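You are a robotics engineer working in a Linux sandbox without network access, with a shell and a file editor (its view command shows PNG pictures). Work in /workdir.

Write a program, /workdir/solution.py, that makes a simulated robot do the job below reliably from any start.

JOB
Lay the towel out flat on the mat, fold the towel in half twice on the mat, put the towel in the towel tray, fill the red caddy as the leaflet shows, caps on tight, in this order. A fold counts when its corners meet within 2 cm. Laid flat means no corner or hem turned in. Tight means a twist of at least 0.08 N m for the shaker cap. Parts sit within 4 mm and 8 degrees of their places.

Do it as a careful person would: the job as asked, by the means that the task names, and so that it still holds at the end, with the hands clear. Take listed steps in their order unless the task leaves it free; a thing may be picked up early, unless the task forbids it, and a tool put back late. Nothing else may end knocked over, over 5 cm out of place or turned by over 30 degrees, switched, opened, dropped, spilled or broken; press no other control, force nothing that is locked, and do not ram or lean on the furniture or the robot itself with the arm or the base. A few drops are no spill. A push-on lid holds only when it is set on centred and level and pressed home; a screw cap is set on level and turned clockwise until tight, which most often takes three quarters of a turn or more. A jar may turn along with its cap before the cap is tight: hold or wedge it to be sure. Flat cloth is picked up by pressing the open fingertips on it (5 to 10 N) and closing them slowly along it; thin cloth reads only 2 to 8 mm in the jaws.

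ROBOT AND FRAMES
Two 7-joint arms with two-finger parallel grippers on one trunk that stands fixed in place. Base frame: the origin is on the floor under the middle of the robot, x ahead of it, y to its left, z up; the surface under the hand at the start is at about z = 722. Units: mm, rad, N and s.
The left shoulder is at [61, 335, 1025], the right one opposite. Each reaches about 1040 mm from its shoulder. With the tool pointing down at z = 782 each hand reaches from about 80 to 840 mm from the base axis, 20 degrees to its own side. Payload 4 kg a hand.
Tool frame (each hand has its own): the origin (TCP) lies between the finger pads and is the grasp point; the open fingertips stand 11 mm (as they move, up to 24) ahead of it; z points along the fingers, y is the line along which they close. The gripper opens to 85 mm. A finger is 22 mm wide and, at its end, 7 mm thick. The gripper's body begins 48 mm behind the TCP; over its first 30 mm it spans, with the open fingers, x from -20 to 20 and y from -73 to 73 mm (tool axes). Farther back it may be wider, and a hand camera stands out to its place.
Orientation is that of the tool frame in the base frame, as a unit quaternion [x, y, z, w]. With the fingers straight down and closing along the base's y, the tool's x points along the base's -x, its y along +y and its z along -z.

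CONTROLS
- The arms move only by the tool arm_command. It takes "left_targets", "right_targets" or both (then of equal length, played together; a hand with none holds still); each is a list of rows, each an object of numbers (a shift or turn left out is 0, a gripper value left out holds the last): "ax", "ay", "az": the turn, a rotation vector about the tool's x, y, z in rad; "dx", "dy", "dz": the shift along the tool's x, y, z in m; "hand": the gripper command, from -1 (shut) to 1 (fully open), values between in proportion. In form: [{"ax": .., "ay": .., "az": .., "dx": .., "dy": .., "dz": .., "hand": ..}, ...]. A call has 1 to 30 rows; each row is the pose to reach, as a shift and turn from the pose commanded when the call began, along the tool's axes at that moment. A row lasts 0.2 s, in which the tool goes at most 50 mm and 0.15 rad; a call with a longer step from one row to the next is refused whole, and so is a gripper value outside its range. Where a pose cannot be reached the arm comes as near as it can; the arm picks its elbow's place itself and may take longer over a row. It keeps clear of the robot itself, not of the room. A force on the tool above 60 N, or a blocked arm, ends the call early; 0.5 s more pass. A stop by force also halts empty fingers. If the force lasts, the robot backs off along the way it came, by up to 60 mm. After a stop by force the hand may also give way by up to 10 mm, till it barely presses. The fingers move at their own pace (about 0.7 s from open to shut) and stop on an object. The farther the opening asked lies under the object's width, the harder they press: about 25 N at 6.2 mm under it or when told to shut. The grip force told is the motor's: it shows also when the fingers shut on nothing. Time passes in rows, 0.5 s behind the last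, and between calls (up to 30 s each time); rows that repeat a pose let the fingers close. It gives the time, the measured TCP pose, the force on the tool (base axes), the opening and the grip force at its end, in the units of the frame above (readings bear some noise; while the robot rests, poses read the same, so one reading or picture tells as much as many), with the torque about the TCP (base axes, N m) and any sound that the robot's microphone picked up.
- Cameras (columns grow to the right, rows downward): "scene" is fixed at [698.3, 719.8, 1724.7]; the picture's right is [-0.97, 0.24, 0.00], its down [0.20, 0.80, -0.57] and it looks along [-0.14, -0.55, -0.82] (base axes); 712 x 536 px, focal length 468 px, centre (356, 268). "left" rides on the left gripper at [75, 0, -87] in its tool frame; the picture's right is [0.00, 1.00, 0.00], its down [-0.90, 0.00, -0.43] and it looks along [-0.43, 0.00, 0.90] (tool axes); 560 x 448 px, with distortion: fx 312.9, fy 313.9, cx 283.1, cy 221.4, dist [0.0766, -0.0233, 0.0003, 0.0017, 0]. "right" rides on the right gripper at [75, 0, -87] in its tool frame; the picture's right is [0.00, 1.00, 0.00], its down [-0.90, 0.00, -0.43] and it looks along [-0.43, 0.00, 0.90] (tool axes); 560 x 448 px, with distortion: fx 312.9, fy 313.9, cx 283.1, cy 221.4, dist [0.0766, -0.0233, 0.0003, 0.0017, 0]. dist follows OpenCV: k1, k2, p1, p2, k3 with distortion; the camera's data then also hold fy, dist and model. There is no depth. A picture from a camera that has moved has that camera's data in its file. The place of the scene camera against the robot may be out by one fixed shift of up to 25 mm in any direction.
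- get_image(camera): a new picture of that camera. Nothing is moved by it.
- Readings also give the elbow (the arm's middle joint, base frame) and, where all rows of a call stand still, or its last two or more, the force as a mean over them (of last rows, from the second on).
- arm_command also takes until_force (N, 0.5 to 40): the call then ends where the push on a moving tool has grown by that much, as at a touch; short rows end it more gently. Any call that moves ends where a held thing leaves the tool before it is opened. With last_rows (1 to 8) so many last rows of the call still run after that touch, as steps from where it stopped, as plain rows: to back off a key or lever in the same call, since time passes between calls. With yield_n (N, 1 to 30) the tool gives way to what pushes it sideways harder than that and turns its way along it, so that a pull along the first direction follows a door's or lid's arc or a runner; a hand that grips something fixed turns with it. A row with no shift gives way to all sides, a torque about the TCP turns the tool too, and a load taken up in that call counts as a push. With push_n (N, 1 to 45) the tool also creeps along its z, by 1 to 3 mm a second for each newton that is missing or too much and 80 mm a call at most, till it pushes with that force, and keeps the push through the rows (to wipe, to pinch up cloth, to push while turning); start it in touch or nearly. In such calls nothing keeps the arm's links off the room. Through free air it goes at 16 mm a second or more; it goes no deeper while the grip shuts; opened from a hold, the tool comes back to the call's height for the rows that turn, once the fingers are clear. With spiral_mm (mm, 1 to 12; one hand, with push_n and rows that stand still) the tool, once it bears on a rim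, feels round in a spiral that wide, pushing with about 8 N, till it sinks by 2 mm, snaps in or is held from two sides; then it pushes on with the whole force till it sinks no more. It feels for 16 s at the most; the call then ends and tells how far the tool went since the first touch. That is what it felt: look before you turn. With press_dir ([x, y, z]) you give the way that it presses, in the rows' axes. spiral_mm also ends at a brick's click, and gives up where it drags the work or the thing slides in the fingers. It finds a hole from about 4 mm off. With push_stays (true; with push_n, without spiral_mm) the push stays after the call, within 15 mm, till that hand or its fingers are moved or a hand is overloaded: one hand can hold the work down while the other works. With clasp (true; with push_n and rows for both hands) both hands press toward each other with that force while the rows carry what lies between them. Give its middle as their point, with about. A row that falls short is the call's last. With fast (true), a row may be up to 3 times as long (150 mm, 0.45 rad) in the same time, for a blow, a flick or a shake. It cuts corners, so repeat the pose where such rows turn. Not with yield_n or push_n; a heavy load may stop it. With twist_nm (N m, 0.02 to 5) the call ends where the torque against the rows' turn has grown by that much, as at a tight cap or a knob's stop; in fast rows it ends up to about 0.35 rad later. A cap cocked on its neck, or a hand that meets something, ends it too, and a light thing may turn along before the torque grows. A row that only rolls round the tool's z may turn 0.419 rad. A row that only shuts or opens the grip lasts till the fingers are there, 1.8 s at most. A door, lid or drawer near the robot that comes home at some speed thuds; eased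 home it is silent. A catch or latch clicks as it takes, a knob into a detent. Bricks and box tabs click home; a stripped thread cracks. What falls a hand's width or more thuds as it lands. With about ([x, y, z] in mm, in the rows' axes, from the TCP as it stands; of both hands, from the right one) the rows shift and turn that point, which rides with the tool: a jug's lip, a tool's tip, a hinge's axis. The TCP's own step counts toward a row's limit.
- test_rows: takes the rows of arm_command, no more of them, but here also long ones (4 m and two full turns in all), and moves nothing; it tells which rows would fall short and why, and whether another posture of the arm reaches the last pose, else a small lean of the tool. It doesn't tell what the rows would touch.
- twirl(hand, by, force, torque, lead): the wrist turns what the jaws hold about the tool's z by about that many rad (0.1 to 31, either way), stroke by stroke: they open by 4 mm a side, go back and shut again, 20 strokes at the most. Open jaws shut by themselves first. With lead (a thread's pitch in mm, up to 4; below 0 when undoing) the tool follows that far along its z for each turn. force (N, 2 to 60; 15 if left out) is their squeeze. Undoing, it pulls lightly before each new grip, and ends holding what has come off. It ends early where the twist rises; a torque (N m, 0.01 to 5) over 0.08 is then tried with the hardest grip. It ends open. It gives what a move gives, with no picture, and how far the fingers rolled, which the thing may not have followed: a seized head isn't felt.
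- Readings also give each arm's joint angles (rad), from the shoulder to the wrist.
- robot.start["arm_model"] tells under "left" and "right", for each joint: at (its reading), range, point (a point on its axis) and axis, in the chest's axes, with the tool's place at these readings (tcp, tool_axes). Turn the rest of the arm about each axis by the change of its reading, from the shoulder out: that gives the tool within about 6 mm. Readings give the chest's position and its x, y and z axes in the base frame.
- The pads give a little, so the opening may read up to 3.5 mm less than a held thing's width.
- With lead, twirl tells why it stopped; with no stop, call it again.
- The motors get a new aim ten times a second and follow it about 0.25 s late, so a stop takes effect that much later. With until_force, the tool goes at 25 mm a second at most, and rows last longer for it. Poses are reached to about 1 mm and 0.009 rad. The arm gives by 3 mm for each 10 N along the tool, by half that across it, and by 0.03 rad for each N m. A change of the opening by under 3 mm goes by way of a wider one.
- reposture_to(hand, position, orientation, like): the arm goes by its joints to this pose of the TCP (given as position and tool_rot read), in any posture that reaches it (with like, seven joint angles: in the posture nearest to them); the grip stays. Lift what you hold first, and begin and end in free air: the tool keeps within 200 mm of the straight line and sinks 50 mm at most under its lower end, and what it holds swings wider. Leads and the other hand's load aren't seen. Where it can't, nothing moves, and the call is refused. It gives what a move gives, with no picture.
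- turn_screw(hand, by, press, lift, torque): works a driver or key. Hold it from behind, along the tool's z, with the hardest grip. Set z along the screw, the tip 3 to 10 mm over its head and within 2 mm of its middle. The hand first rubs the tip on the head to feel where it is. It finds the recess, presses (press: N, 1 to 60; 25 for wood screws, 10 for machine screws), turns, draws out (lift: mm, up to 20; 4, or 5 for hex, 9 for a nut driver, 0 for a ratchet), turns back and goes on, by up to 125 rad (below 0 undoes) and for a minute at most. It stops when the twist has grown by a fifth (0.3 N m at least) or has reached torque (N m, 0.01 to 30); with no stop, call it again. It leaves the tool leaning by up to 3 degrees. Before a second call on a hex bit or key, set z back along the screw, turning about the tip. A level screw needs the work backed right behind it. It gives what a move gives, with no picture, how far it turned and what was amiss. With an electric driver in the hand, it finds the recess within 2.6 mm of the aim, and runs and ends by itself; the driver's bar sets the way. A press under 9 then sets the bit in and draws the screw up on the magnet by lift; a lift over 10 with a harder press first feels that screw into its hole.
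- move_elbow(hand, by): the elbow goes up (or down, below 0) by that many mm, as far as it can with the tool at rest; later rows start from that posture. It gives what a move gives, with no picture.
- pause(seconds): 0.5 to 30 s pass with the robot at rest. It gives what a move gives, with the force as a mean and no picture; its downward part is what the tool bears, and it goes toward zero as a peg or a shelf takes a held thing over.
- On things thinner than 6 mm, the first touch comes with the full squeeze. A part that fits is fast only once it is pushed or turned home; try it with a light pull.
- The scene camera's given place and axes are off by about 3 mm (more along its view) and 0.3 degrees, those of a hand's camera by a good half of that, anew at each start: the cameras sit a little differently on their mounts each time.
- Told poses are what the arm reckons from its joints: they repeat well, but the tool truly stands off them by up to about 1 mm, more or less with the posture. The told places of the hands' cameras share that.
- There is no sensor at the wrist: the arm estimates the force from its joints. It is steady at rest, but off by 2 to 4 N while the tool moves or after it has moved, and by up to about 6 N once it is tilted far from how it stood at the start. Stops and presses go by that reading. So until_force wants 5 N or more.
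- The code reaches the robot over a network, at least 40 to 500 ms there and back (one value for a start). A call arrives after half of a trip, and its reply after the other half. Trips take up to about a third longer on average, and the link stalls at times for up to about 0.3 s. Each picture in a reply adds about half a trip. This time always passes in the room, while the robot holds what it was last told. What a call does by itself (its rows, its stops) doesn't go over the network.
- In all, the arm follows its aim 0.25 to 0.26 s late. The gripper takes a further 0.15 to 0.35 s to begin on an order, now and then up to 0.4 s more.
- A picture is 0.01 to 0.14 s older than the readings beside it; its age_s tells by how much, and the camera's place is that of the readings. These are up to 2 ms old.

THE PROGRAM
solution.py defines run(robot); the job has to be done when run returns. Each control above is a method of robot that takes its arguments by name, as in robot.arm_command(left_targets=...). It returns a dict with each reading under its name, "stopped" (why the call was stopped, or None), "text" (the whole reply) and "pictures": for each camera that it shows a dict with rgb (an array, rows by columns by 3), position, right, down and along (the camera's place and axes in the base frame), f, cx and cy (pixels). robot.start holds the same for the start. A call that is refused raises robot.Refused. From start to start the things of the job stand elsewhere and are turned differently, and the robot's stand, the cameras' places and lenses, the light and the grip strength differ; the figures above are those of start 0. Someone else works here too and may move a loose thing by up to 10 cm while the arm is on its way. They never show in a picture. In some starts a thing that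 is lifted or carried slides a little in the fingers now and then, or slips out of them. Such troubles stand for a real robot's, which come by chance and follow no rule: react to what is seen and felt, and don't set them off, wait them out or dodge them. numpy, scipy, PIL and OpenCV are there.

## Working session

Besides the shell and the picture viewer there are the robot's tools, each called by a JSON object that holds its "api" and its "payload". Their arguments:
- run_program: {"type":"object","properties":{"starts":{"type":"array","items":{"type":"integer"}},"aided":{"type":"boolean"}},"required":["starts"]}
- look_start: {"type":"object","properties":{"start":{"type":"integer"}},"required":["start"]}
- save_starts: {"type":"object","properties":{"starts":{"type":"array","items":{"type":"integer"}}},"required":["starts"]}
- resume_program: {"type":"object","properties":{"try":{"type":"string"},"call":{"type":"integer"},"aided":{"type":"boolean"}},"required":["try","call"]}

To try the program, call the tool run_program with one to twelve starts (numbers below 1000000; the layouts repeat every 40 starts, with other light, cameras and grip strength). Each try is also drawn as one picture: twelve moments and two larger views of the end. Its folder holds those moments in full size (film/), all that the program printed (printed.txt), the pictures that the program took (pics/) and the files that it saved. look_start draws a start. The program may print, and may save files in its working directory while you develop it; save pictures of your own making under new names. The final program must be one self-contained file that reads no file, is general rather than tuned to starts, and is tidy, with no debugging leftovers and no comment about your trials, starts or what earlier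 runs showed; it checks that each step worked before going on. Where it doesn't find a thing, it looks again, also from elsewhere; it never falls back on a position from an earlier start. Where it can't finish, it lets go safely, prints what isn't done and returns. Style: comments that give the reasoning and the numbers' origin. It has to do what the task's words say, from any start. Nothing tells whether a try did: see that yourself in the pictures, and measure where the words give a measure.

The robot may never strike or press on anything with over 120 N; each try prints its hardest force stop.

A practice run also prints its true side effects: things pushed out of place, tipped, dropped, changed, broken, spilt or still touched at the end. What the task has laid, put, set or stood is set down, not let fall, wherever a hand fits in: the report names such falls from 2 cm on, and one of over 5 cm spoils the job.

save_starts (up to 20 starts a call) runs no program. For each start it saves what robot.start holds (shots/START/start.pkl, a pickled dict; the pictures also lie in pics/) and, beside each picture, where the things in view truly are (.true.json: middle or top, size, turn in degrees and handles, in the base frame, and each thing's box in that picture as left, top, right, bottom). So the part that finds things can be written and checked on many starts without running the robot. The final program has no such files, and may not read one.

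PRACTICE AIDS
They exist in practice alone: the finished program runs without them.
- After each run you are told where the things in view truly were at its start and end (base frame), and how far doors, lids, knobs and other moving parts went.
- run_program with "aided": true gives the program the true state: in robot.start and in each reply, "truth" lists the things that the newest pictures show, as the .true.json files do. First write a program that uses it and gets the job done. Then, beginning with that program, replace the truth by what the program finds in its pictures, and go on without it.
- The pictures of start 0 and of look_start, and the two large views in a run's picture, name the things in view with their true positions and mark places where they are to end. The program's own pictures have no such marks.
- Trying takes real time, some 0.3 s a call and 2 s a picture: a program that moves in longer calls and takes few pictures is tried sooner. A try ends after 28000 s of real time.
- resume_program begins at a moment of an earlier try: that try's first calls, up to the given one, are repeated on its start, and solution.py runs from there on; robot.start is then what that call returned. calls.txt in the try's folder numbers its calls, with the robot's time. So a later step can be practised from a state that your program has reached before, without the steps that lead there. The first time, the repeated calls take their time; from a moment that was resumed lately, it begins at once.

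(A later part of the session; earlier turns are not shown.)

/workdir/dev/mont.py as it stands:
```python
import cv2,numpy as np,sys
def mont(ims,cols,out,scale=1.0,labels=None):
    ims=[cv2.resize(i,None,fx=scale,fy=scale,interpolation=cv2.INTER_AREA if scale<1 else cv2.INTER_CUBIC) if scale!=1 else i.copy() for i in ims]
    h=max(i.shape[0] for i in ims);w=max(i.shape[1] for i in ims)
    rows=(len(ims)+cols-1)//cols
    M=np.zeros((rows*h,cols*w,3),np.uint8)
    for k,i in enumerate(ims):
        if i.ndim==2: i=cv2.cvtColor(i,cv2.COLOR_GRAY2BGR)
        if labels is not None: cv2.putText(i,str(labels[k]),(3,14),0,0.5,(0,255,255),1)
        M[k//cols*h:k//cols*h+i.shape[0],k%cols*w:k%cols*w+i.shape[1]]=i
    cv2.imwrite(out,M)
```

View /workdir/dev/m0.png

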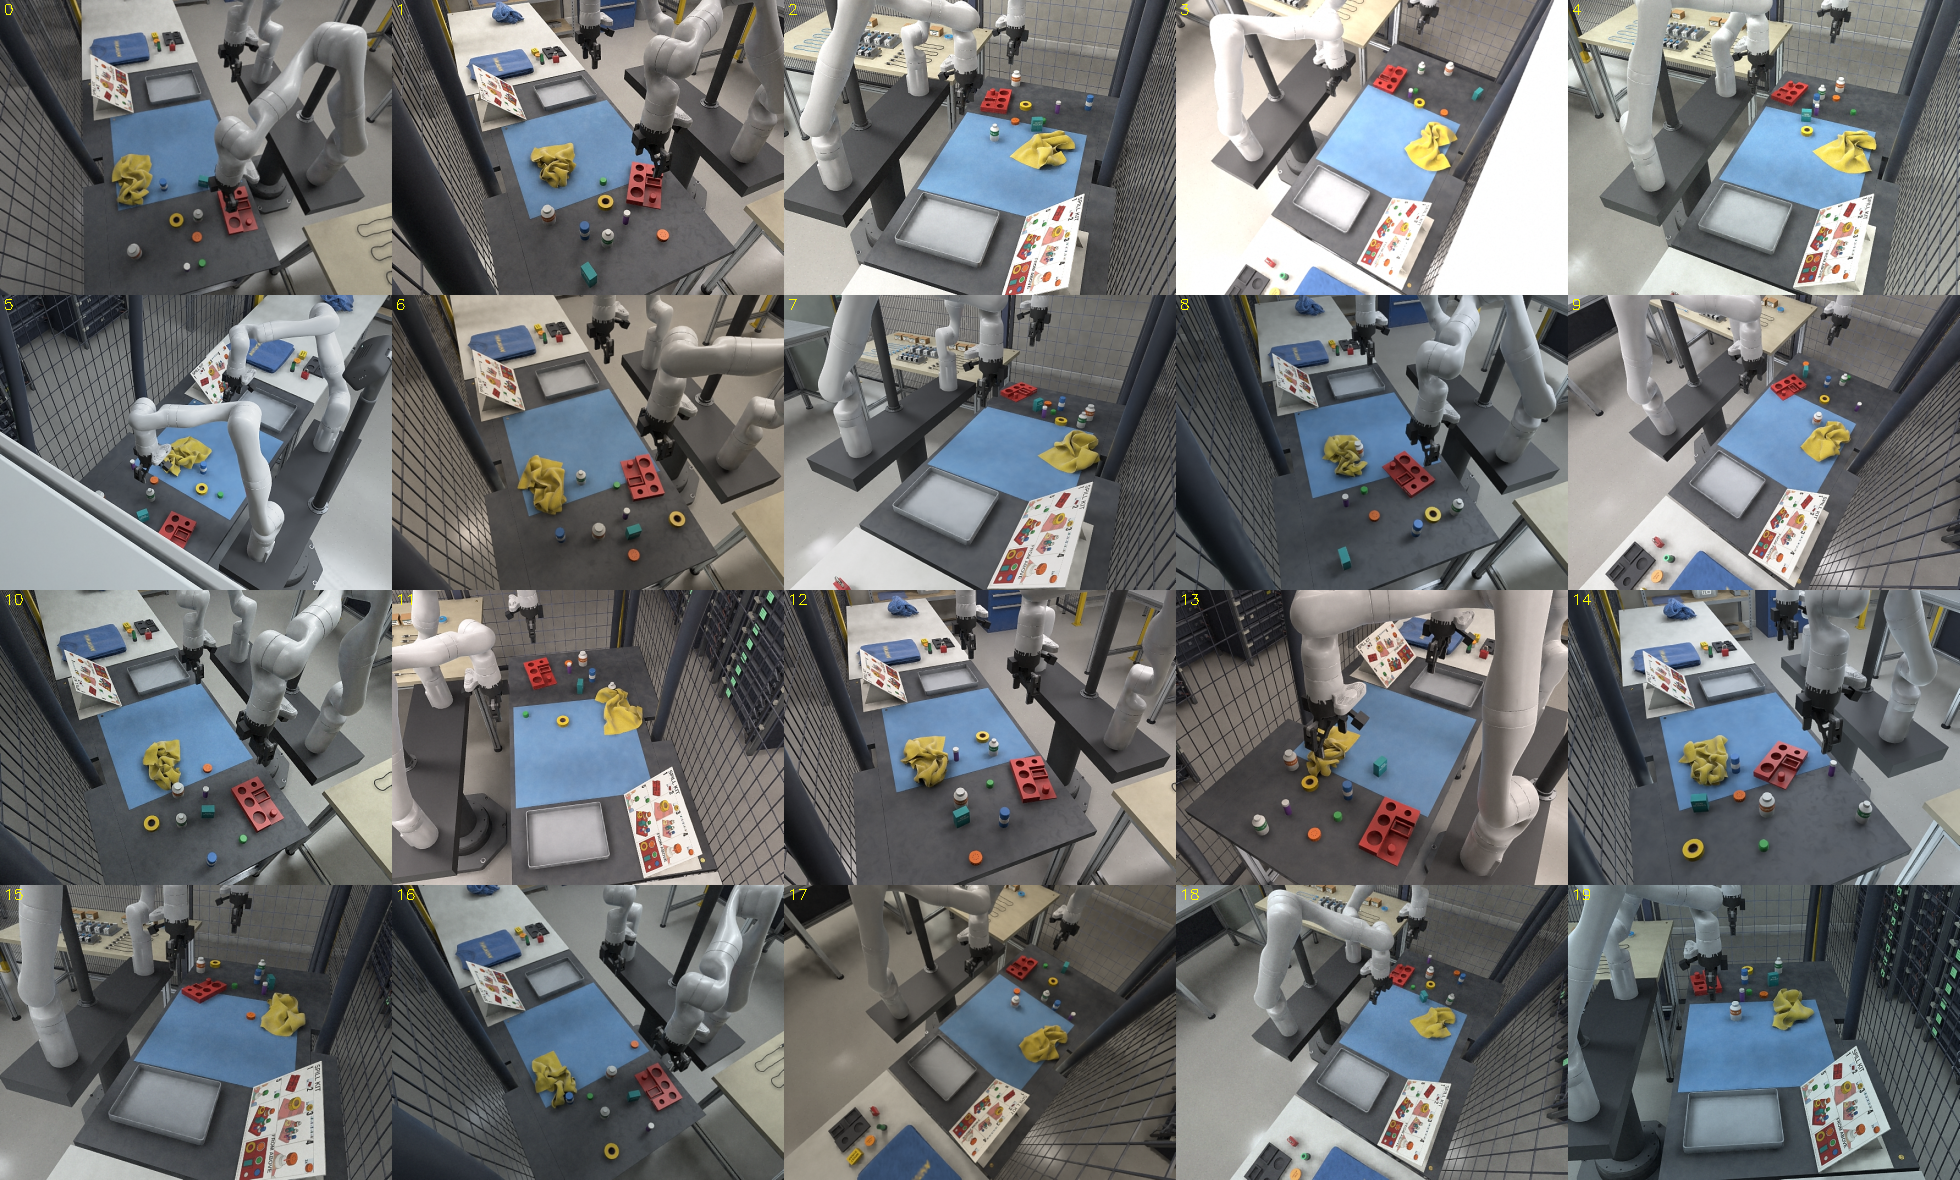

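View /workdir/dev/m1.png

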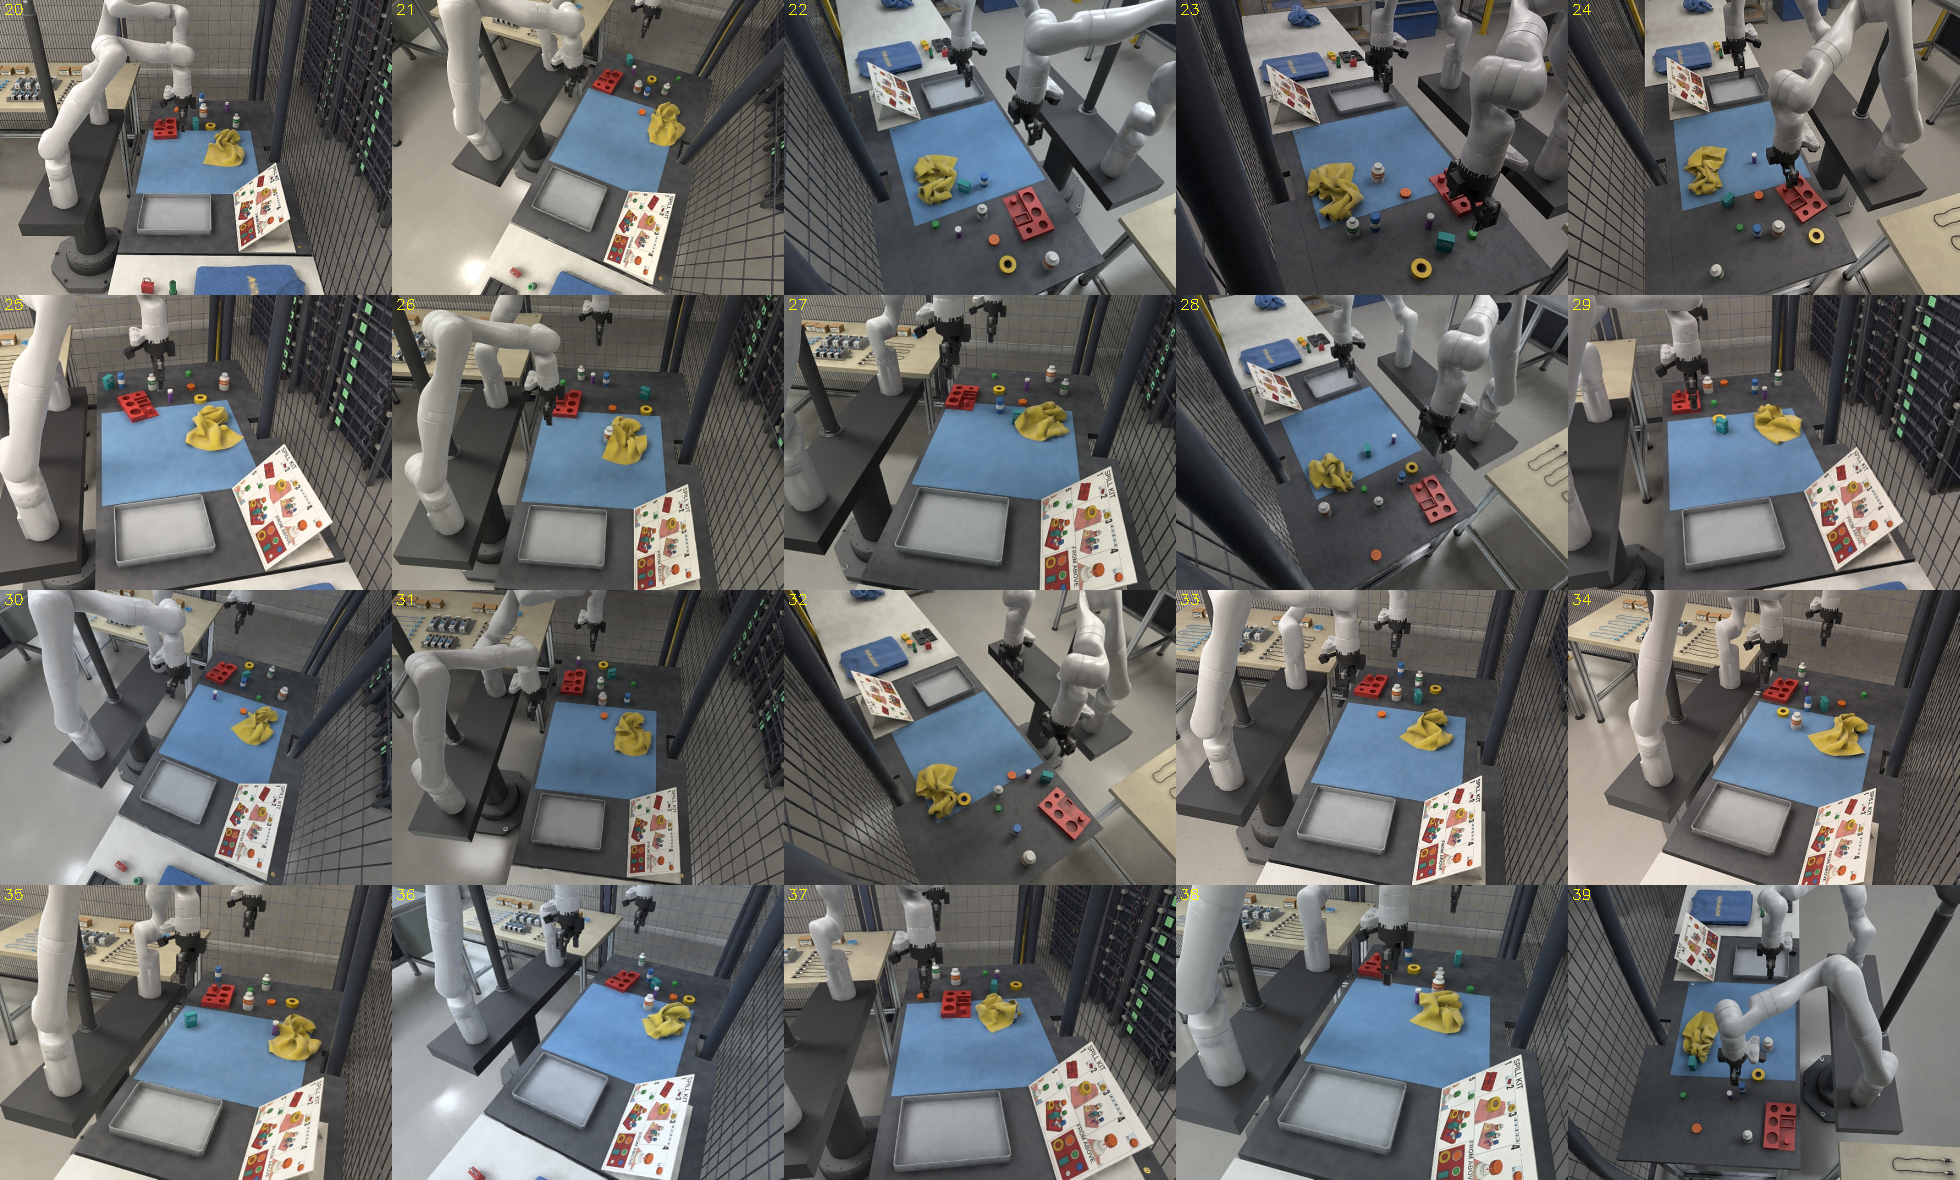

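```bash
cd /workdir; cat > dev/base0.py <<'E'
import numpy as np, cv2, time, pickle
from scipy.spatial.transform import Rotation as Rot
DOWN=np.diag([-1.,1,-1])
def Rz(a): return Rot.from_rotvec([0,0,a]).as_matrix()
def Ry(a): return Rot.from_rotvec([0,a,0]).as_matrix()
def Rx(a): return Rot.from_rotvec([a,0,0]).as_matrix()
class B:
    def __init__(s,robot):
        s.r=robot; s.last=robot.start
    def pose(s,h):
        return np.array(s.last[h+'_position'],float),Rot.from_quat(s.last[h+'_tool_rot']).as_matrix()
    def rows(s,h,p,R,n,grip=None):
        p0,R0=s.pose(h)
        d=R0.T@(np.array(p,float)-p0)/1000; w=Rot.from_matrix(R0.T@R).as_rotvec()
        out=[]
        for i in range(1,n+1):
            t=i/n
            r=dict(dx=d[0]*t,dy=d[1]*t,dz=d[2]*t,ax=w[0]*t,ay=w[1]*t,az=w[2]*t)
            if grip is not None: r['hand']=grip
            out.append({k:float(v) for k,v in r.items()})
        return out
    def move(s,h,p,R=None,grip=None,step=45,**kw):
        p0,R0=s.pose(h)
        if R is None:R=R0
        n=int(max(1,np.ceil(np.linalg.norm(np.array(p)-p0)/step),np.ceil(Rot.from_matrix(R0.T@R).magnitude()/0.14)))
        rows=s.rows(h,p,R,n,grip)
        t=time.time()
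        s.last=s.r.arm_command(**{h+'_targets':rows[:30]},**kw)
        print('move',h,np.round(p),'->',s.last[h+'_position'],s.last['stopped'],list(s.last.get('pictures',{})),'t',s.last['time'],'real %.1f'%(time.time()-t))
        if n>30: return s.move(h,p,R,grip,step,**kw)
        return s.last
E
cat dev/base0.py > solution.py; cat >> solution.py <<'E'
def run(robot):
    b=B(robot)
    print([k for k in dir(robot) if not k.startswith('_')])
    print(robot.start.get('truth'))
    b.move('right',[600,-400,1000],DOWN)
    print(b.last['text']); print(list(b.last))
    t=time.time(); r=robot.get_image(camera='right'); print(r['text'],list(r),time.time()-t)
    R=Ry(-0.5)@DOWN
    for p in ([640,-400,960],[700,-460,930],[700,-340,930],[670,-460,860],[670,-340,860]):
        b.move('right',p,R)
        robot.get_image(camera='right')
    b.move('right',[600,-400,1000],DOWN)
    b.move('left',[440,384,900],DOWN); robot.get_image(camera='left')
    b.move('left',[400,384,830],DOWN); robot.get_image(camera='left')
    b.move('left',[600,420,860],DOWN); robot.get_image(camera='left')
    b.move('left',[480,420,860],Ry(-0.6)@DOWN); robot.get_image(camera='left')
E
```

```text
(no output)
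```

{"api": "run_program", "payload": {"starts": [0], "aided": true}}

```text
start 0: the program ran to its end; ended at 26 s after 21 calls; force stops 0; side effects: none; picture: runs/004_start0/film.png
truly, at the start (base frame, mm): towel middle [850.0, 152.0, 740.0], its own corners [[795.0, 213.0, 723.0], [898.0, 227.0, 723.0], [889.0, 139.0, 754.0], [771.0, 48.0, 723.0]], 30% lying open; mat top [650.0, 5.0, 722.0], turned -90.0 degrees; tray top [560.0, -390.0, 724.0], turned -90.0 degrees; spill kit caddy middle [448.0, 384.0, 736.0], turned -92.0 degrees; absorber bottle middle [869.0, 449.0, 757.0], turned 42.0 degrees; eyewash bottle middle [611.0, 376.0, 757.0], turned 120.0 degrees; bag roll middle [719.0, 213.0, 757.0], turned 67.0 degrees; test strip tube middle [697.0, 548.0, 750.0], turned -3.0 degrees; hazard tape middle [697.0, 366.0, 729.0], turned 6.0 degrees; glove pack middle [549.0, 237.0, 752.0], turned -119.0 degrees; shaker cap middle [634.0, 449.0, 727.0], turned -110.0 degrees; dust cap middle [640.0, 544.0, 730.0], turned 150.0 degrees
truly, at the end (base frame, mm): towel middle [850.0, 152.0, 740.0], its own corners [[795.0, 213.0, 723.0], [898.0, 227.0, 723.0], [889.0, 139.0, 754.0], [771.0, 48.0, 723.0]], 30% lying open; mat top [650.0, 5.0, 722.0], turned -90.0 degrees; tray top [560.0, -390.0, 724.0], turned -90.0 degrees; spill kit caddy middle [448.0, 384.0, 736.0], turned -92.0 degrees; absorber bottle middle [869.0, 449.0, 757.0], turned 42.0 degrees; eyewash bottle middle [611.0, 376.0, 757.0], turned 120.0 degrees; bag roll middle [719.0, 213.0, 757.0], turned 67.0 degrees; test strip tube middle [697.0, 548.0, 750.0], turned -3.0 degrees; hazard tape middle [697.0, 366.0, 729.0], turned 6.0 degrees; glove pack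 middle [549.0, 237.0, 752.0], turned -119.0 degrees; shaker cap middle [634.0, 449.0, 727.0], turned -110.0 degrees; dust cap middle [640.0, 544.0, 730.0], turned 150.0 degrees; towel tray middle [560.0, -390.0, 735.0], turned -90.0 degrees; leaflet middle [899.0, -415.0, 804.0], turned -90.0 degrees; pocket lamp middle [573.0, -758.0, 753.0], turned -90.0 degrees; lockout padlock middle [490.0, -743.0, 755.0], turned -8.0 degrees
0], 'size': [25.0, 45.0, 60.0], 'yaw': -119.0, 'tilt': 0, 'foot_top_z': [722.0, 782.0]}, {'name': 'shaker cap', 'centre': [634.0, 449.0, 727.0], 'size': [37.0, 37.0, 15.0], 'yaw': -110.0, 'tilt': 0, 'foot_top_z': [720.0, 735.0]}, {'name': 'dust cap', 'centre': [640.0, 544.0, 730.0], 'size': [27.0, 27.0, 20.0], 'yaw': 150.0, 'tilt': 0, 'foot_top_z': [720.0, 740.0]}]
move right [ 600 -400 1000] -> [600.6, -400.2, 1000.4] None [] t 2.7 real 1.9
time: 2.7
left_position: [536.2, 406.5, 970.2]
left_tool_rot: [0.0, 1.0, 0.0, 0.0]
left_contact_force: [0.6, -0.4, -0.3]
left_torque: [0.23, 0.17, 0.03]
left_grip_width: 85.1
left_grip_force: 0.0
left_joint angles: [0.248, 0.52, 0.649, 1.506, -0.325, 1.225, -2.693]
left_elbow: [267.1, 284.0, 1388.0]
right_position: [600.6, -400.2, 1000.4]
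right_tool_rot: [-0.001, 1.0, 0.002, -0.002]
right_contact_force: [-1.7, -0.8, 1.9]
right_torque: [0.06, -0.26, -0.12]
right_grip_width: 85.1
right_grip_force: 0.0
right_joint angles: [-0.393, 0.656, -0.515, 1.155, 0.305, 1.407, 3.063]
right_elbow: [293.0, -432.8, 1360.1]
right joints allow a turn about the tool's z of: [6.283, -0.349]
chest position: [-0.1, 0.1, 1024.9]
chest axes: [[1.0, -0.0001, 0.0], [0.0001, 1.0, -0.0001], [0.0, 0.0001, 1.0]]
['stopped', 'text', 'time', 'left_position', 'left_tool_rot', 'left_contact_force', 'left_torque', 'left_grip_width', 'left_grip_force', 'left_joint angles', 'left_elbow', 'right_position', 'right_tool_rot', 'right_contact_force', 'right_torque', 'right_grip_width', 'right_grip_force', 'right_joint angles', 'right_elbow', "right joints allow a turn about the tool's z of", 'chest position', 'chest axes', 'truth', 'pictures']
taken ['stopped', 'text', 'taken', 'truth', 'pictures'] 0.8708958625793457
move right [ 640 -400  960] -> [639.5, -399.4, 959.8] None [] t 5.0 real 1.1
move right [ 700 -460  930] -> [700.3, -459.9, 928.2] None [] t 7.0 real 1.1
move right [ 700 -340  930] -> [699.5, -341.3, 931.4] None [] t 9.0 real 0.9
move right [ 670 -460  860] -> [670.6, -458.1, 858.4] None [] t 11.2 real 1.0
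move right [ 670 -340  860] -> [670.2, -341.7, 860.1] None [] t 13.2 real 1.0
move right [ 600 -400 1000] -> [599.7, -398.2, 1000.5] None [] t 15.7 real 1.2
move left [440 384 900] -> [439.6, 384.1, 900.5] None [] t 17.3 real 0.9
move left [400 384 830] -> [399.2, 383.4, 829.3] None [] t 19.1 real 0.8
move left [600 420 860] -> [600.7, 421.2, 859.3] None [] t 21.5 real 1.0
move left [480 420 860] -> [479.7, 419.2, 860.7] None [] t 25.5 real 1.8
```

```bash
cd /workdir; ls runs/004_start0 runs/004_start0/pics; cat runs/004_start0/calls.txt | cut -c1-200; head -c 600 runs/004_start0/printed.txt; python3 -c "
import sys,glob;sys.path.insert(0,'dev')
from mont import *
fs=sorted(glob.glob('runs/004_start0/pics/*right.png'))[1:]
mont([cv2.imread(f)[::-1,::-1] for f in fs],3,'dev/a.png',1.2,[f[-13:] for f in fs])
fs=sorted(glob.glob('runs/004_start0/pics/*left.png'))[1:]
mont([cv2.imread(f) for f in fs],2,'dev/b.png',1.5,[f[-13:] for f in fs])
"
```

```text
runs/004_start0:
calls.txt
film
film.png
pics
printed.txt
solution.py

runs/004_start0/pics:
000_left.json
000_left.png
000_right.json
000_right.png
000_scene.json
000_scene.png
002_right.json
002_right.png
004_right.json
004_right.png
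007_right.json
007_right.png
009_right.json
009_right.png
012_right.json
012_right.png
014_right.json
014_right.png
018_left.json
018_left.png
020_left.json
020_left.png
022_left.json
022_left.png
025_left.json
025_left.png
1 2.7 s arm_command
2 3.1 s get_image
3 5.0 s arm_command
4 5.3 s get_image
5 7.0 s arm_command
6 7.4 s get_image
7 9.0 s arm_command
8 9.3 s get_image
9 11.2 s arm_command
10 11.5 s get_image
11 13.2 s arm_command
12 13.5 s get_image
13 15.7 s arm_command
14 17.3 s arm_command
15 17.7 s get_image
16 19.1 s arm_command
17 19.5 s get_image
18 21.5 s arm_command
19 21.9 s get_image
20 25.5 s arm_command
21 25.9 s get_image
['Refused', 'start']
[{'name': 'towel', 'centre': [850.0, 152.0, 740.0], 'corners': [[914.0, 237.0, 735.0], [821.0, 263.0, 723.0], [760.0, 34.0, 733.0], [880.0, 15.0, 735.0]], 'top_z': 782.0, 'own_corners': [[795.0, 213.0, 723.0], [898.0, 227.0, 723.0], [889.0, 139.0, 754.0], [771.0, 48.0, 723.0]], 'lies_open': 0.3}, {'name': 'mat', 'top': [650.0, 5.0, 722.0], 'size': [520.0, 540.0], 'yaw': -90.0}, {'name': 'tray', 'top': [560.0, -390.0, 724.0], 'size': [204.0, 274.0], 'yaw': -90.0}, {'name': 'spill kit caddy', 'centre': [448.0, 384.0, 736.0], 'size': [180.0, 120.0, 32.0], 'yaw': -92.0, 'tilt'
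```

View /workdir/dev/a.png

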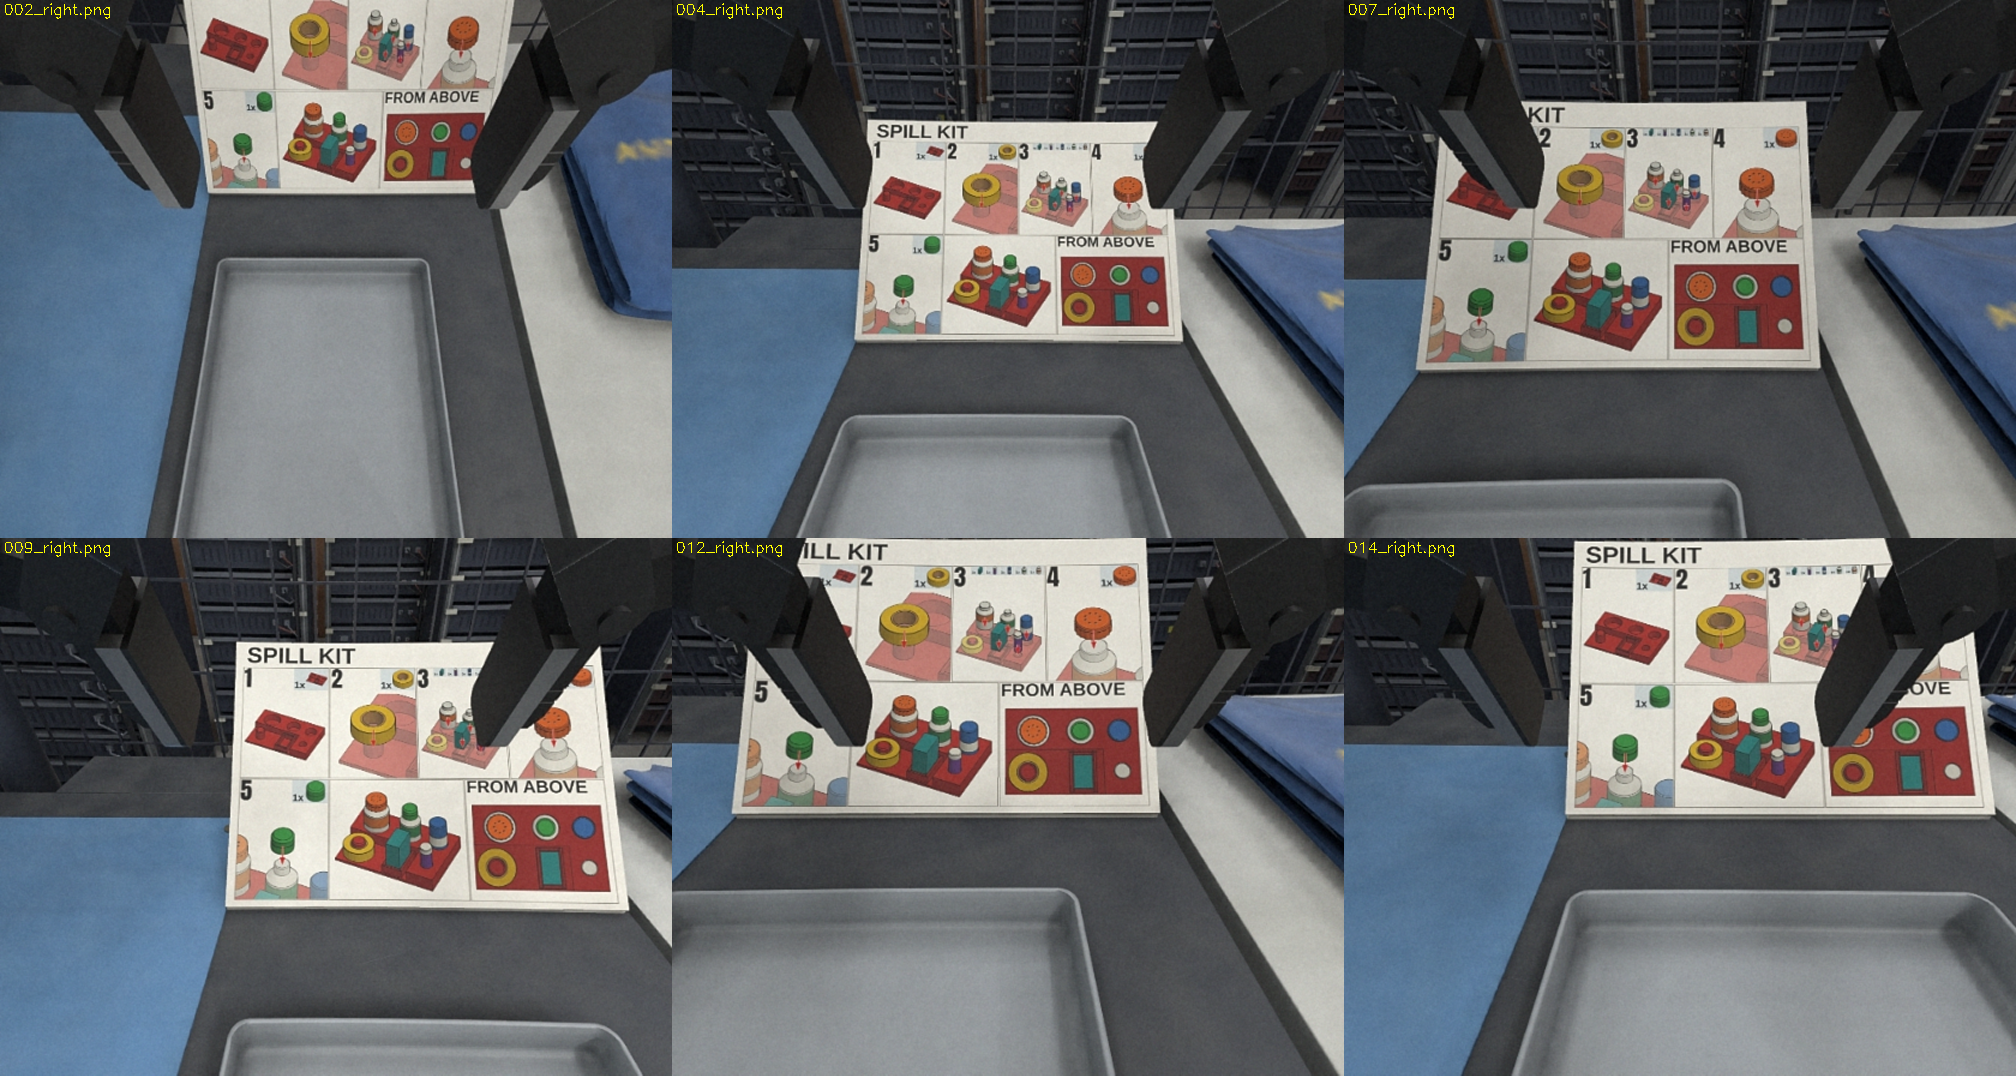

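View /workdir/dev/b.png

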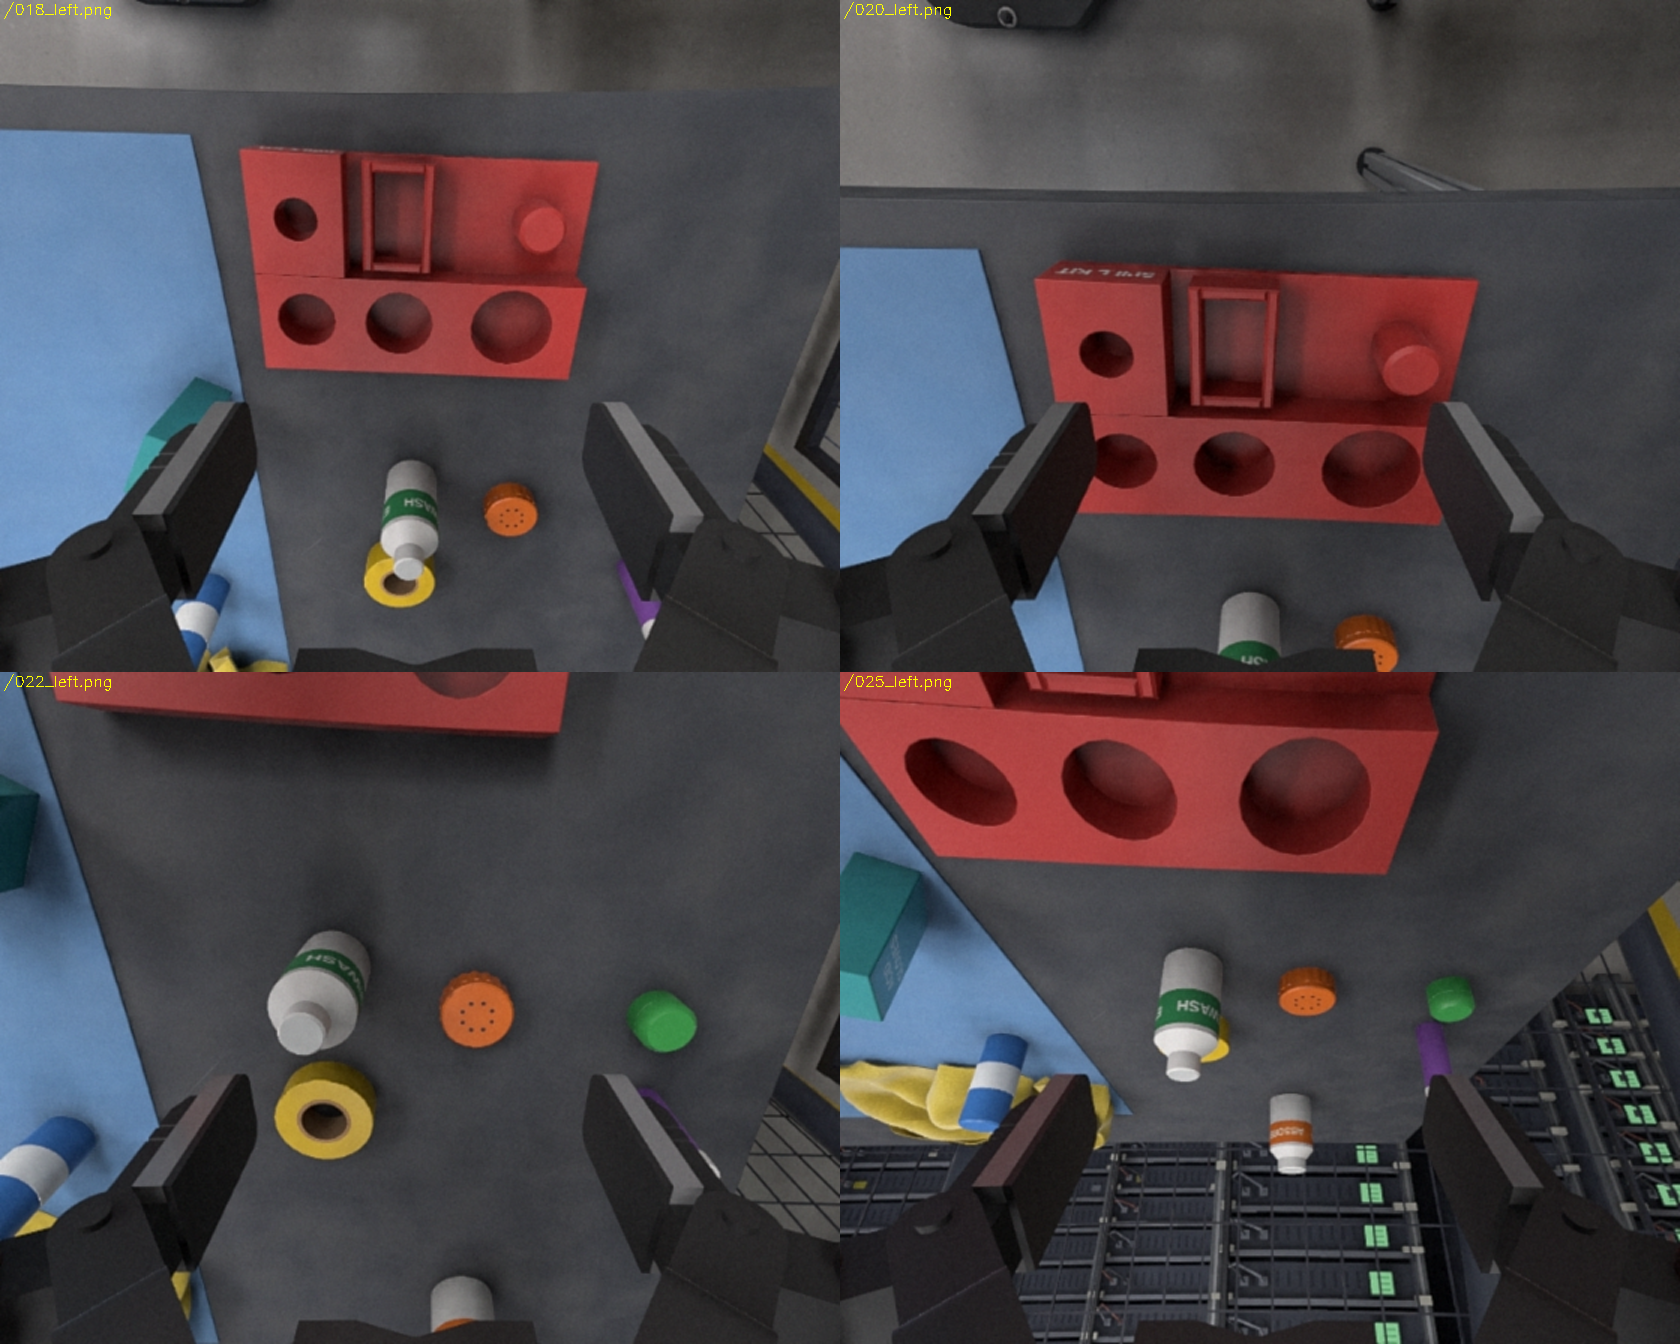

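```bash
cd /workdir; python3 -m pip list 2>/dev/null | head -30; which gcc g++ cc clang; cat dev/base0.py > solution.py; cat >> solution.py <<'E'
def tw(b):
    t=[t for t in b.last.get('truth',[]) if t['name']=='towel']
    print(t)
    return t[0] if t else None
def run(robot):
    b=B(robot)
    T=tw(b); c=np.array(T['centre'])
    b.move('right',[400,-300,1000],DOWN)
    b.move('left',[c[0]-50,c[1],900],DOWN); robot.get_image(camera='left')
    b.move('left',[c[0]-20,c[1],830],DOWN); robot.get_image(camera='left')
    b.move('left',[c[0],c[1],810],DOWN,grip=0.3)
    b.move('left',[c[0],c[1],730],DOWN,until_force=6); print(b.last['text']); robot.get_image(camera='left')
    p,R=b.pose('left')
    b.move('left',p,R,grip=-1); print(b.last['text']); robot.get_image(camera='left')
    b.move('left',[c[0],c[1],900],DOWN);robot.get_image(camera='scene')
    b.move('left',[c[0]-50,c[1]-50,1150],DOWN);robot.get_image(camera='scene');tw(b)
    b.move('left',[620,0,1150],DOWN);robot.get_image(camera='scene');tw(b);print(b.last['text'])
    b.move('right',[400,-250,1000],Rz(0.8)@Ry(-1.0)@DOWN);robot.get_image(camera='right')
    robot.get_image(camera='left')
    b.move('right',[400,-300,1000],DOWN)
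    b.move('left',[620,-150,1000],DOWN);robot.get_image(camera='scene');tw(b)
    b.move('left',[620,180,760],DOWN);robot.get_image(camera='scene');tw(b)
    p,R=b.pose('left')
    b.move('left',p,R,grip=1)
    b.move('left',[530,20,1000],DOWN);robot.get_image(camera='left');tw(b)
E
```

```text
which: no gcc in (/usr/local/sbin:/usr/local/bin:/usr/sbin:/usr/bin:/sbin:/bin)
which: no g++ in (/usr/local/sbin:/usr/local/bin:/usr/sbin:/usr/bin:/sbin:/bin)
which: no cc in (/usr/local/sbin:/usr/local/bin:/usr/sbin:/usr/bin:/sbin:/bin)
which: no clang in (/usr/local/sbin:/usr/local/bin:/usr/sbin:/usr/bin:/sbin:/bin)
```

{"api": "run_program", "payload": {"starts": [10,3], "aided": true}}

```text
start 10: the program ran to its end; ended at 33 s after 27 calls; force stops 0; side effects: none; picture: runs/005_start10/film.png
truly, at the start (base frame, mm): towel middle [685.0, 140.0, 743.0], its own corners [[641.0, 212.0, 723.0], [746.0, 191.0, 733.0], [724.0, 143.0, 760.0], [604.0, 42.0, 725.0]], 24% lying open; mat top [600.0, 5.0, 722.0], turned -90.0 degrees; tray top [510.0, -390.0, 724.0], turned -90.0 degrees; spill kit caddy middle [430.0, 446.0, 736.0], turned -89.0 degrees; absorber bottle middle [680.0, 283.0, 759.0], turned 126.0 degrees; eyewash bottle middle [714.0, 393.0, 757.0], turned -126.0 degrees; bag roll middle [678.0, 553.0, 755.0], turned -75.0 degrees; test strip tube middle [588.0, 332.0, 750.0], turned -141.0 degrees; hazard tape middle [811.0, 352.0, 729.0], turned 99.0 degrees; glove pack middle [616.0, 404.0, 750.0], turned -115.0 degrees; shaker cap middle [529.0, 232.0, 729.0], turned 126.0 degrees; dust cap middle [545.0, 536.0, 730.0], turned -144.0 degrees; towel tray middle [510.0, -390.0, 735.0], turned -90.0 degrees
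truly, at the end (base frame, mm): towel middle [622.0, 138.0, 737.0], its own corners [[565.0, 171.0, 732.0], [673.0, 144.0, 723.0], [688.0, 61.0, 723.0], [530.0, 81.0, 727.0]], 25% lying open; mat top [600.0, 5.0, 722.0], turned -90.0 degrees; tray top [510.0, -390.0, 724.0], turned -90.0 degrees; spill kit caddy middle [430.0, 446.0, 736.0], turned -89.0 degrees; absorber bottle middle [680.0, 283.0, 759.0], turned 126.0 degrees; eyewash bottle middle [714.0, 393.0, 757.0], turned -126.0 degrees; bag roll middle [678.0, 553.0, 755.0], turned -75.0 degrees; test strip tube middle [588.0, 332.0, 750.0], turned -141.0 degrees; hazard tape middle [811.0, 352.0, 729.0], turned 99.0 degrees; glove pack middle [616.0, 404.0, 750.0], turned -115.0 degrees; shaker cap middle [529.0, 232.0, 729.0], turned 126.0 degrees; dust cap middle [545.0, 536.0, 730.0], turned -144.0 degrees; towel tray middle [510.0, -390.0, 735.0], turned -90.0 degrees
5.0], [573.0, 180.0, 921.0], [542.0, 98.0, 870.0], [632.0, 36.0, 834.0]], 'top_z': 1013.0, 'own_corners': [[608.0, 113.0, 902.0], [675.0, 155.0, 760.0], [683.0, 85.0, 803.0], [564.0, 121.0, 860.0]], 'lies_open': 0.14}]
time: 18.1
left_position: [658.7, 115.6, 1008.2]
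left_tool_rot: [0.003, 1.0, -0.002, 0.004]
left_contact_force: [0.5, -0.2, -0.4]
left_torque: [0.04, 0.22, 0.06]
left_grip_width: 4.4
left_grip_force: 28.1
left_joint angles: [0.672, 1.192, 1.892, 0.684, -1.569, 2.054, -3.061]
left_elbow: [376.0, 95.9, 1174.9]
left hand out of reach, approached as far as the arm can: row 1 (row 1: joint 6, 7 at its end (1 is at the shoulder); short by 30.0 mm and 0.0 rad)
right_position: [400.1, -300.1, 1000.4]
right_tool_rot: [0.0, 1.0, 0.0, 0.001]
right_contact_force: [-0.7, -1.8, 0.4]
right_torque: [0.13, -0.21, -0.02]
right_grip_width: 85.2
right_grip_force: 0.0
right_joint angles: [-0.253, 0.154, -0.387, 1.861, 0.065, 1.138, 2.985]
right_elbow: [119.0, -350.9, 1441.0]
left joints allow a turn about the tool's z of: [6.109, 0.0]
chest position: [-0.0, 0.2, 1024.8]
chest axes: [[1.0, 0.0, 0.0], [0.0, 1.0, 0.0], [0.0, 0.0, 1.0]]
move right [ 400 -250 1000] -> [400.3, -249.8, 1000.0] None [] t 21.9 real 8.8
move right [ 400 -300 1000] -> [399.5, -300.2, 1000.2] None [] t 24.9 real 5.5
move left [ 620 -150 1000] -> [656.7, 111.5, 1008.0] None [] t 25.7 real 2.0
[{'name': 'towel', 'centre': [637.0, 111.0, 892.0], 'corners': [[720.0, 124.0, 797.0], [572.0, 178.0, 921.0], [544.0, 92.0, 867.0], [651.0, 42.0, 799.0]], 'top_z': 1013.0, 'own_corners': [[605.0, 110.0, 902.0], [674.0, 147.0, 759.0], [686.0, 78.0, 764.0], [564.0, 117.0, 858.0]], 'lies_open': 0.13}]
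move left [620 180 760] -> [622.5, 179.4, 762.8] None [] t 27.6 real 5.8
[{'name': 'towel', 'centre': [624.0, 148.0, 735.0], 'corners': [[734.0, 156.0, 727.0], [577.0, 227.0, 751.0], [533.0, 91.0, 727.0], [671.0, 37.0, 737.0]], 'top_z': 768.0, 'own_corners': [[590.0, 157.0, 723.0], [677.0, 145.0, 723.0], [688.0, 70.0, 723.0], [533.0, 91.0, 727.0]], 'lies_open': 0.22}]
move left [622. 179. 763.] -> [622.3, 179.3, 764.4] None [] t 30.9 real 9.6
move left [ 530   20 1000] -> [530.4, 18.3, 995.3] None [] t 33.0 real 3.0
[{'name': 'towel', 'centre': [622.0, 138.0, 737.0], 'corners': [[734.0, 146.0, 727.0], [603.0, 248.0, 740.0], [530.0, 81.0, 727.0], [672.0, 25.0, 735.0]], 'top_z': 776.0, 'own_corners': [[565.0, 171.0, 732.0], [673.0, 144.0, 723.0], [688.0, 61.0, 723.0], [530.0, 81.0, 727.0]], 'lies_open': 0.25}]

start 3: the program ran to its end; ended at 30 s after 27 calls; force stops 0; side effects: none; picture: runs/005_start3/film.png
truly, at the start (base frame, mm): towel middle [789.0, 144.0, 744.0], its own corners [[739.0, 174.0, 723.0], [890.0, 227.0, 721.0], [916.0, 60.0, 740.0], [699.0, 48.0, 723.0]], 35% lying open; mat top [600.0, 55.0, 722.0], turned -90.0 degrees; tray top [510.0, -340.0, 724.0], turned -90.0 degrees; spill kit caddy middle [420.0, 406.0, 736.0], turned -90.0 degrees; absorber bottle middle [683.0, 606.0, 757.0], turned -69.0 degrees; eyewash bottle middle [546.0, 537.0, 757.0], turned 49.0 degrees; bag roll middle [816.0, 198.0, 757.0], turned 27.0 degrees; test strip tube middle [566.0, 351.0, 750.0], turned -106.0 degrees; hazard tape middle [632.0, 328.0, 731.0], turned -104.0 degrees; glove pack middle [880.0, 518.0, 750.0], turned -18.0 degrees; shaker cap middle [770.0, 337.0, 727.0], turned -40.0 degrees; dust cap middle [579.0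, 396.0, 730.0], turned 89.0 degrees
truly, at the end (base frame, mm): towel middle [789.0, 144.0, 744.0], its own corners [[739.0, 174.0, 723.0], [890.0, 227.0, 721.0], [916.0, 60.0, 740.0], [699.0, 48.0, 723.0]], 35% lying open; mat top [600.0, 55.0, 722.0], turned -90.0 degrees; tray top [510.0, -340.0, 724.0], turned -90.0 degrees; spill kit caddy middle [420.0, 406.0, 736.0], turned -90.0 degrees; absorber bottle middle [683.0, 606.0, 757.0], turned -69.0 degrees; eyewash bottle middle [546.0, 537.0, 757.0], turned 49.0 degrees; test strip tube middle [566.0, 351.0, 750.0], turned -106.0 degrees; hazard tape middle [632.0, 328.0, 731.0], turned -104.0 degrees; glove pack middle [880.0, 518.0, 750.0], turned -18.0 degrees; shaker cap middle [770.0, 337.0, 727.0], turned -40.0 degrees; dust cap middle [579.0, 396.0, 730.0], turned 89.0 degrees; towel tray middle [510.0, -340.0, 735.0], turned -90.0 degrees
0.0, 740.0], [868.0, 245.0, 724.0], [734.0, 236.0, 730.0], [686.0, 42.0, 734.0]], 'top_z': 799.0, 'own_corners': [[739.0, 174.0, 723.0], [890.0, 227.0, 721.0], [916.0, 60.0, 740.0], [699.0, 48.0, 723.0]], 'lies_open': 0.35}]
time: 15.8
left_position: [723.9, 148.5, 906.3]
left_tool_rot: [0.015, 1.0, 0.001, 0.007]
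left_contact_force: [-1.6, -0.3, 1.3]
left_torque: [0.23, -0.09, 0.04]
left_grip_width: 0.0
left_grip_force: 12.3
left_joint angles: [0.531, 1.319, 1.772, 0.559, -1.604, 1.876, -3.065]
left_elbow: [419.0, 133.9, 1123.0]
left hand out of reach, approached as far as the arm can: row 1 (row 1: joint 7 at its end (1 is at the shoulder); short by 19.0 mm and 0.017 rad)
right_position: [400.3, -299.9, 1000.0]
right_tool_rot: [0.0, 1.0, 0.0, 0.0]
right_contact_force: [-0.6, -0.5, -1.3]
right_torque: [0.05, -0.09, -0.06]
right_grip_width: 85.0
right_grip_force: 0.0
right_joint angles: [0.091, 0.134, 0.009, 1.871, -0.002, 1.136, 3.061]
right_elbow: [116.2, -329.9, 1442.0]
left joints allow a turn about the tool's z of: [6.109, 0.0]
chest position: [0.3, -0.0, 1024.8]
chest axes: [[1.0, 0.0, 0.0], [0.0, 1.0, 0.0], [0.0, 0.0, 1.0]]
move right [ 400 -250 1000] -> [399.8, -250.2, 1000.0] None [] t 19.7 real 3.1
move right [ 400 -300 1000] -> [399.5, -299.6, 1000.1] None [] t 22.8 real 2.5
move left [ 620 -150 1000] -> [719.6, 137.9, 909.3] None [] t 23.6 real 1.2
[{'name': 'towel', 'centre': [789.0, 144.0, 744.0], 'corners': [[916.0, 60.0, 740.0], [868.0, 245.0, 724.0], [734.0, 236.0, 730.0], [686.0, 42.0, 734.0]], 'top_z': 799.0, 'own_corners': [[739.0, 174.0, 723.0], [890.0, 227.0, 721.0], [916.0, 60.0, 740.0], [699.0, 48.0, 723.0]], 'lies_open': 0.35}]
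move left [620 180 760] -> [618.8, 179.7, 760.8] None [] t 25.6 real 1.2
[{'name': 'towel', 'centre': [789.0, 144.0, 744.0], 'corners': [[916.0, 60.0, 740.0], [868.0, 245.0, 724.0], [734.0, 236.0, 730.0], [686.0, 42.0, 734.0]], 'top_z': 799.0, 'own_corners': [[739.0, 174.0, 723.0], [890.0, 227.0, 721.0], [916.0, 60.0, 740.0], [699.0, 48.0, 723.0]], 'lies_open': 0.35}]
move left [619. 180. 761.] -> [619.3, 180.1, 760.3] None [] t 27.4 real 1.5
move left [ 530   20 1000] -> [529.7, 20.2, 999.0] None [] t 30.2 real 1.8
[{'name': 'towel', 'centre': [789.0, 144.0, 744.0], 'corners': [[916.0, 60.0, 740.0], [868.0, 245.0, 724.0], [734.0, 236.0, 730.0], [686.0, 42.0, 734.0]], 'top_z': 799.0, 'own_corners': [[739.0, 174.0, 723.0], [890.0, 227.0, 721.0], [916.0, 60.0, 740.0], [699.0, 48.0, 723.0]], 'lies_open': 0.35}]
```

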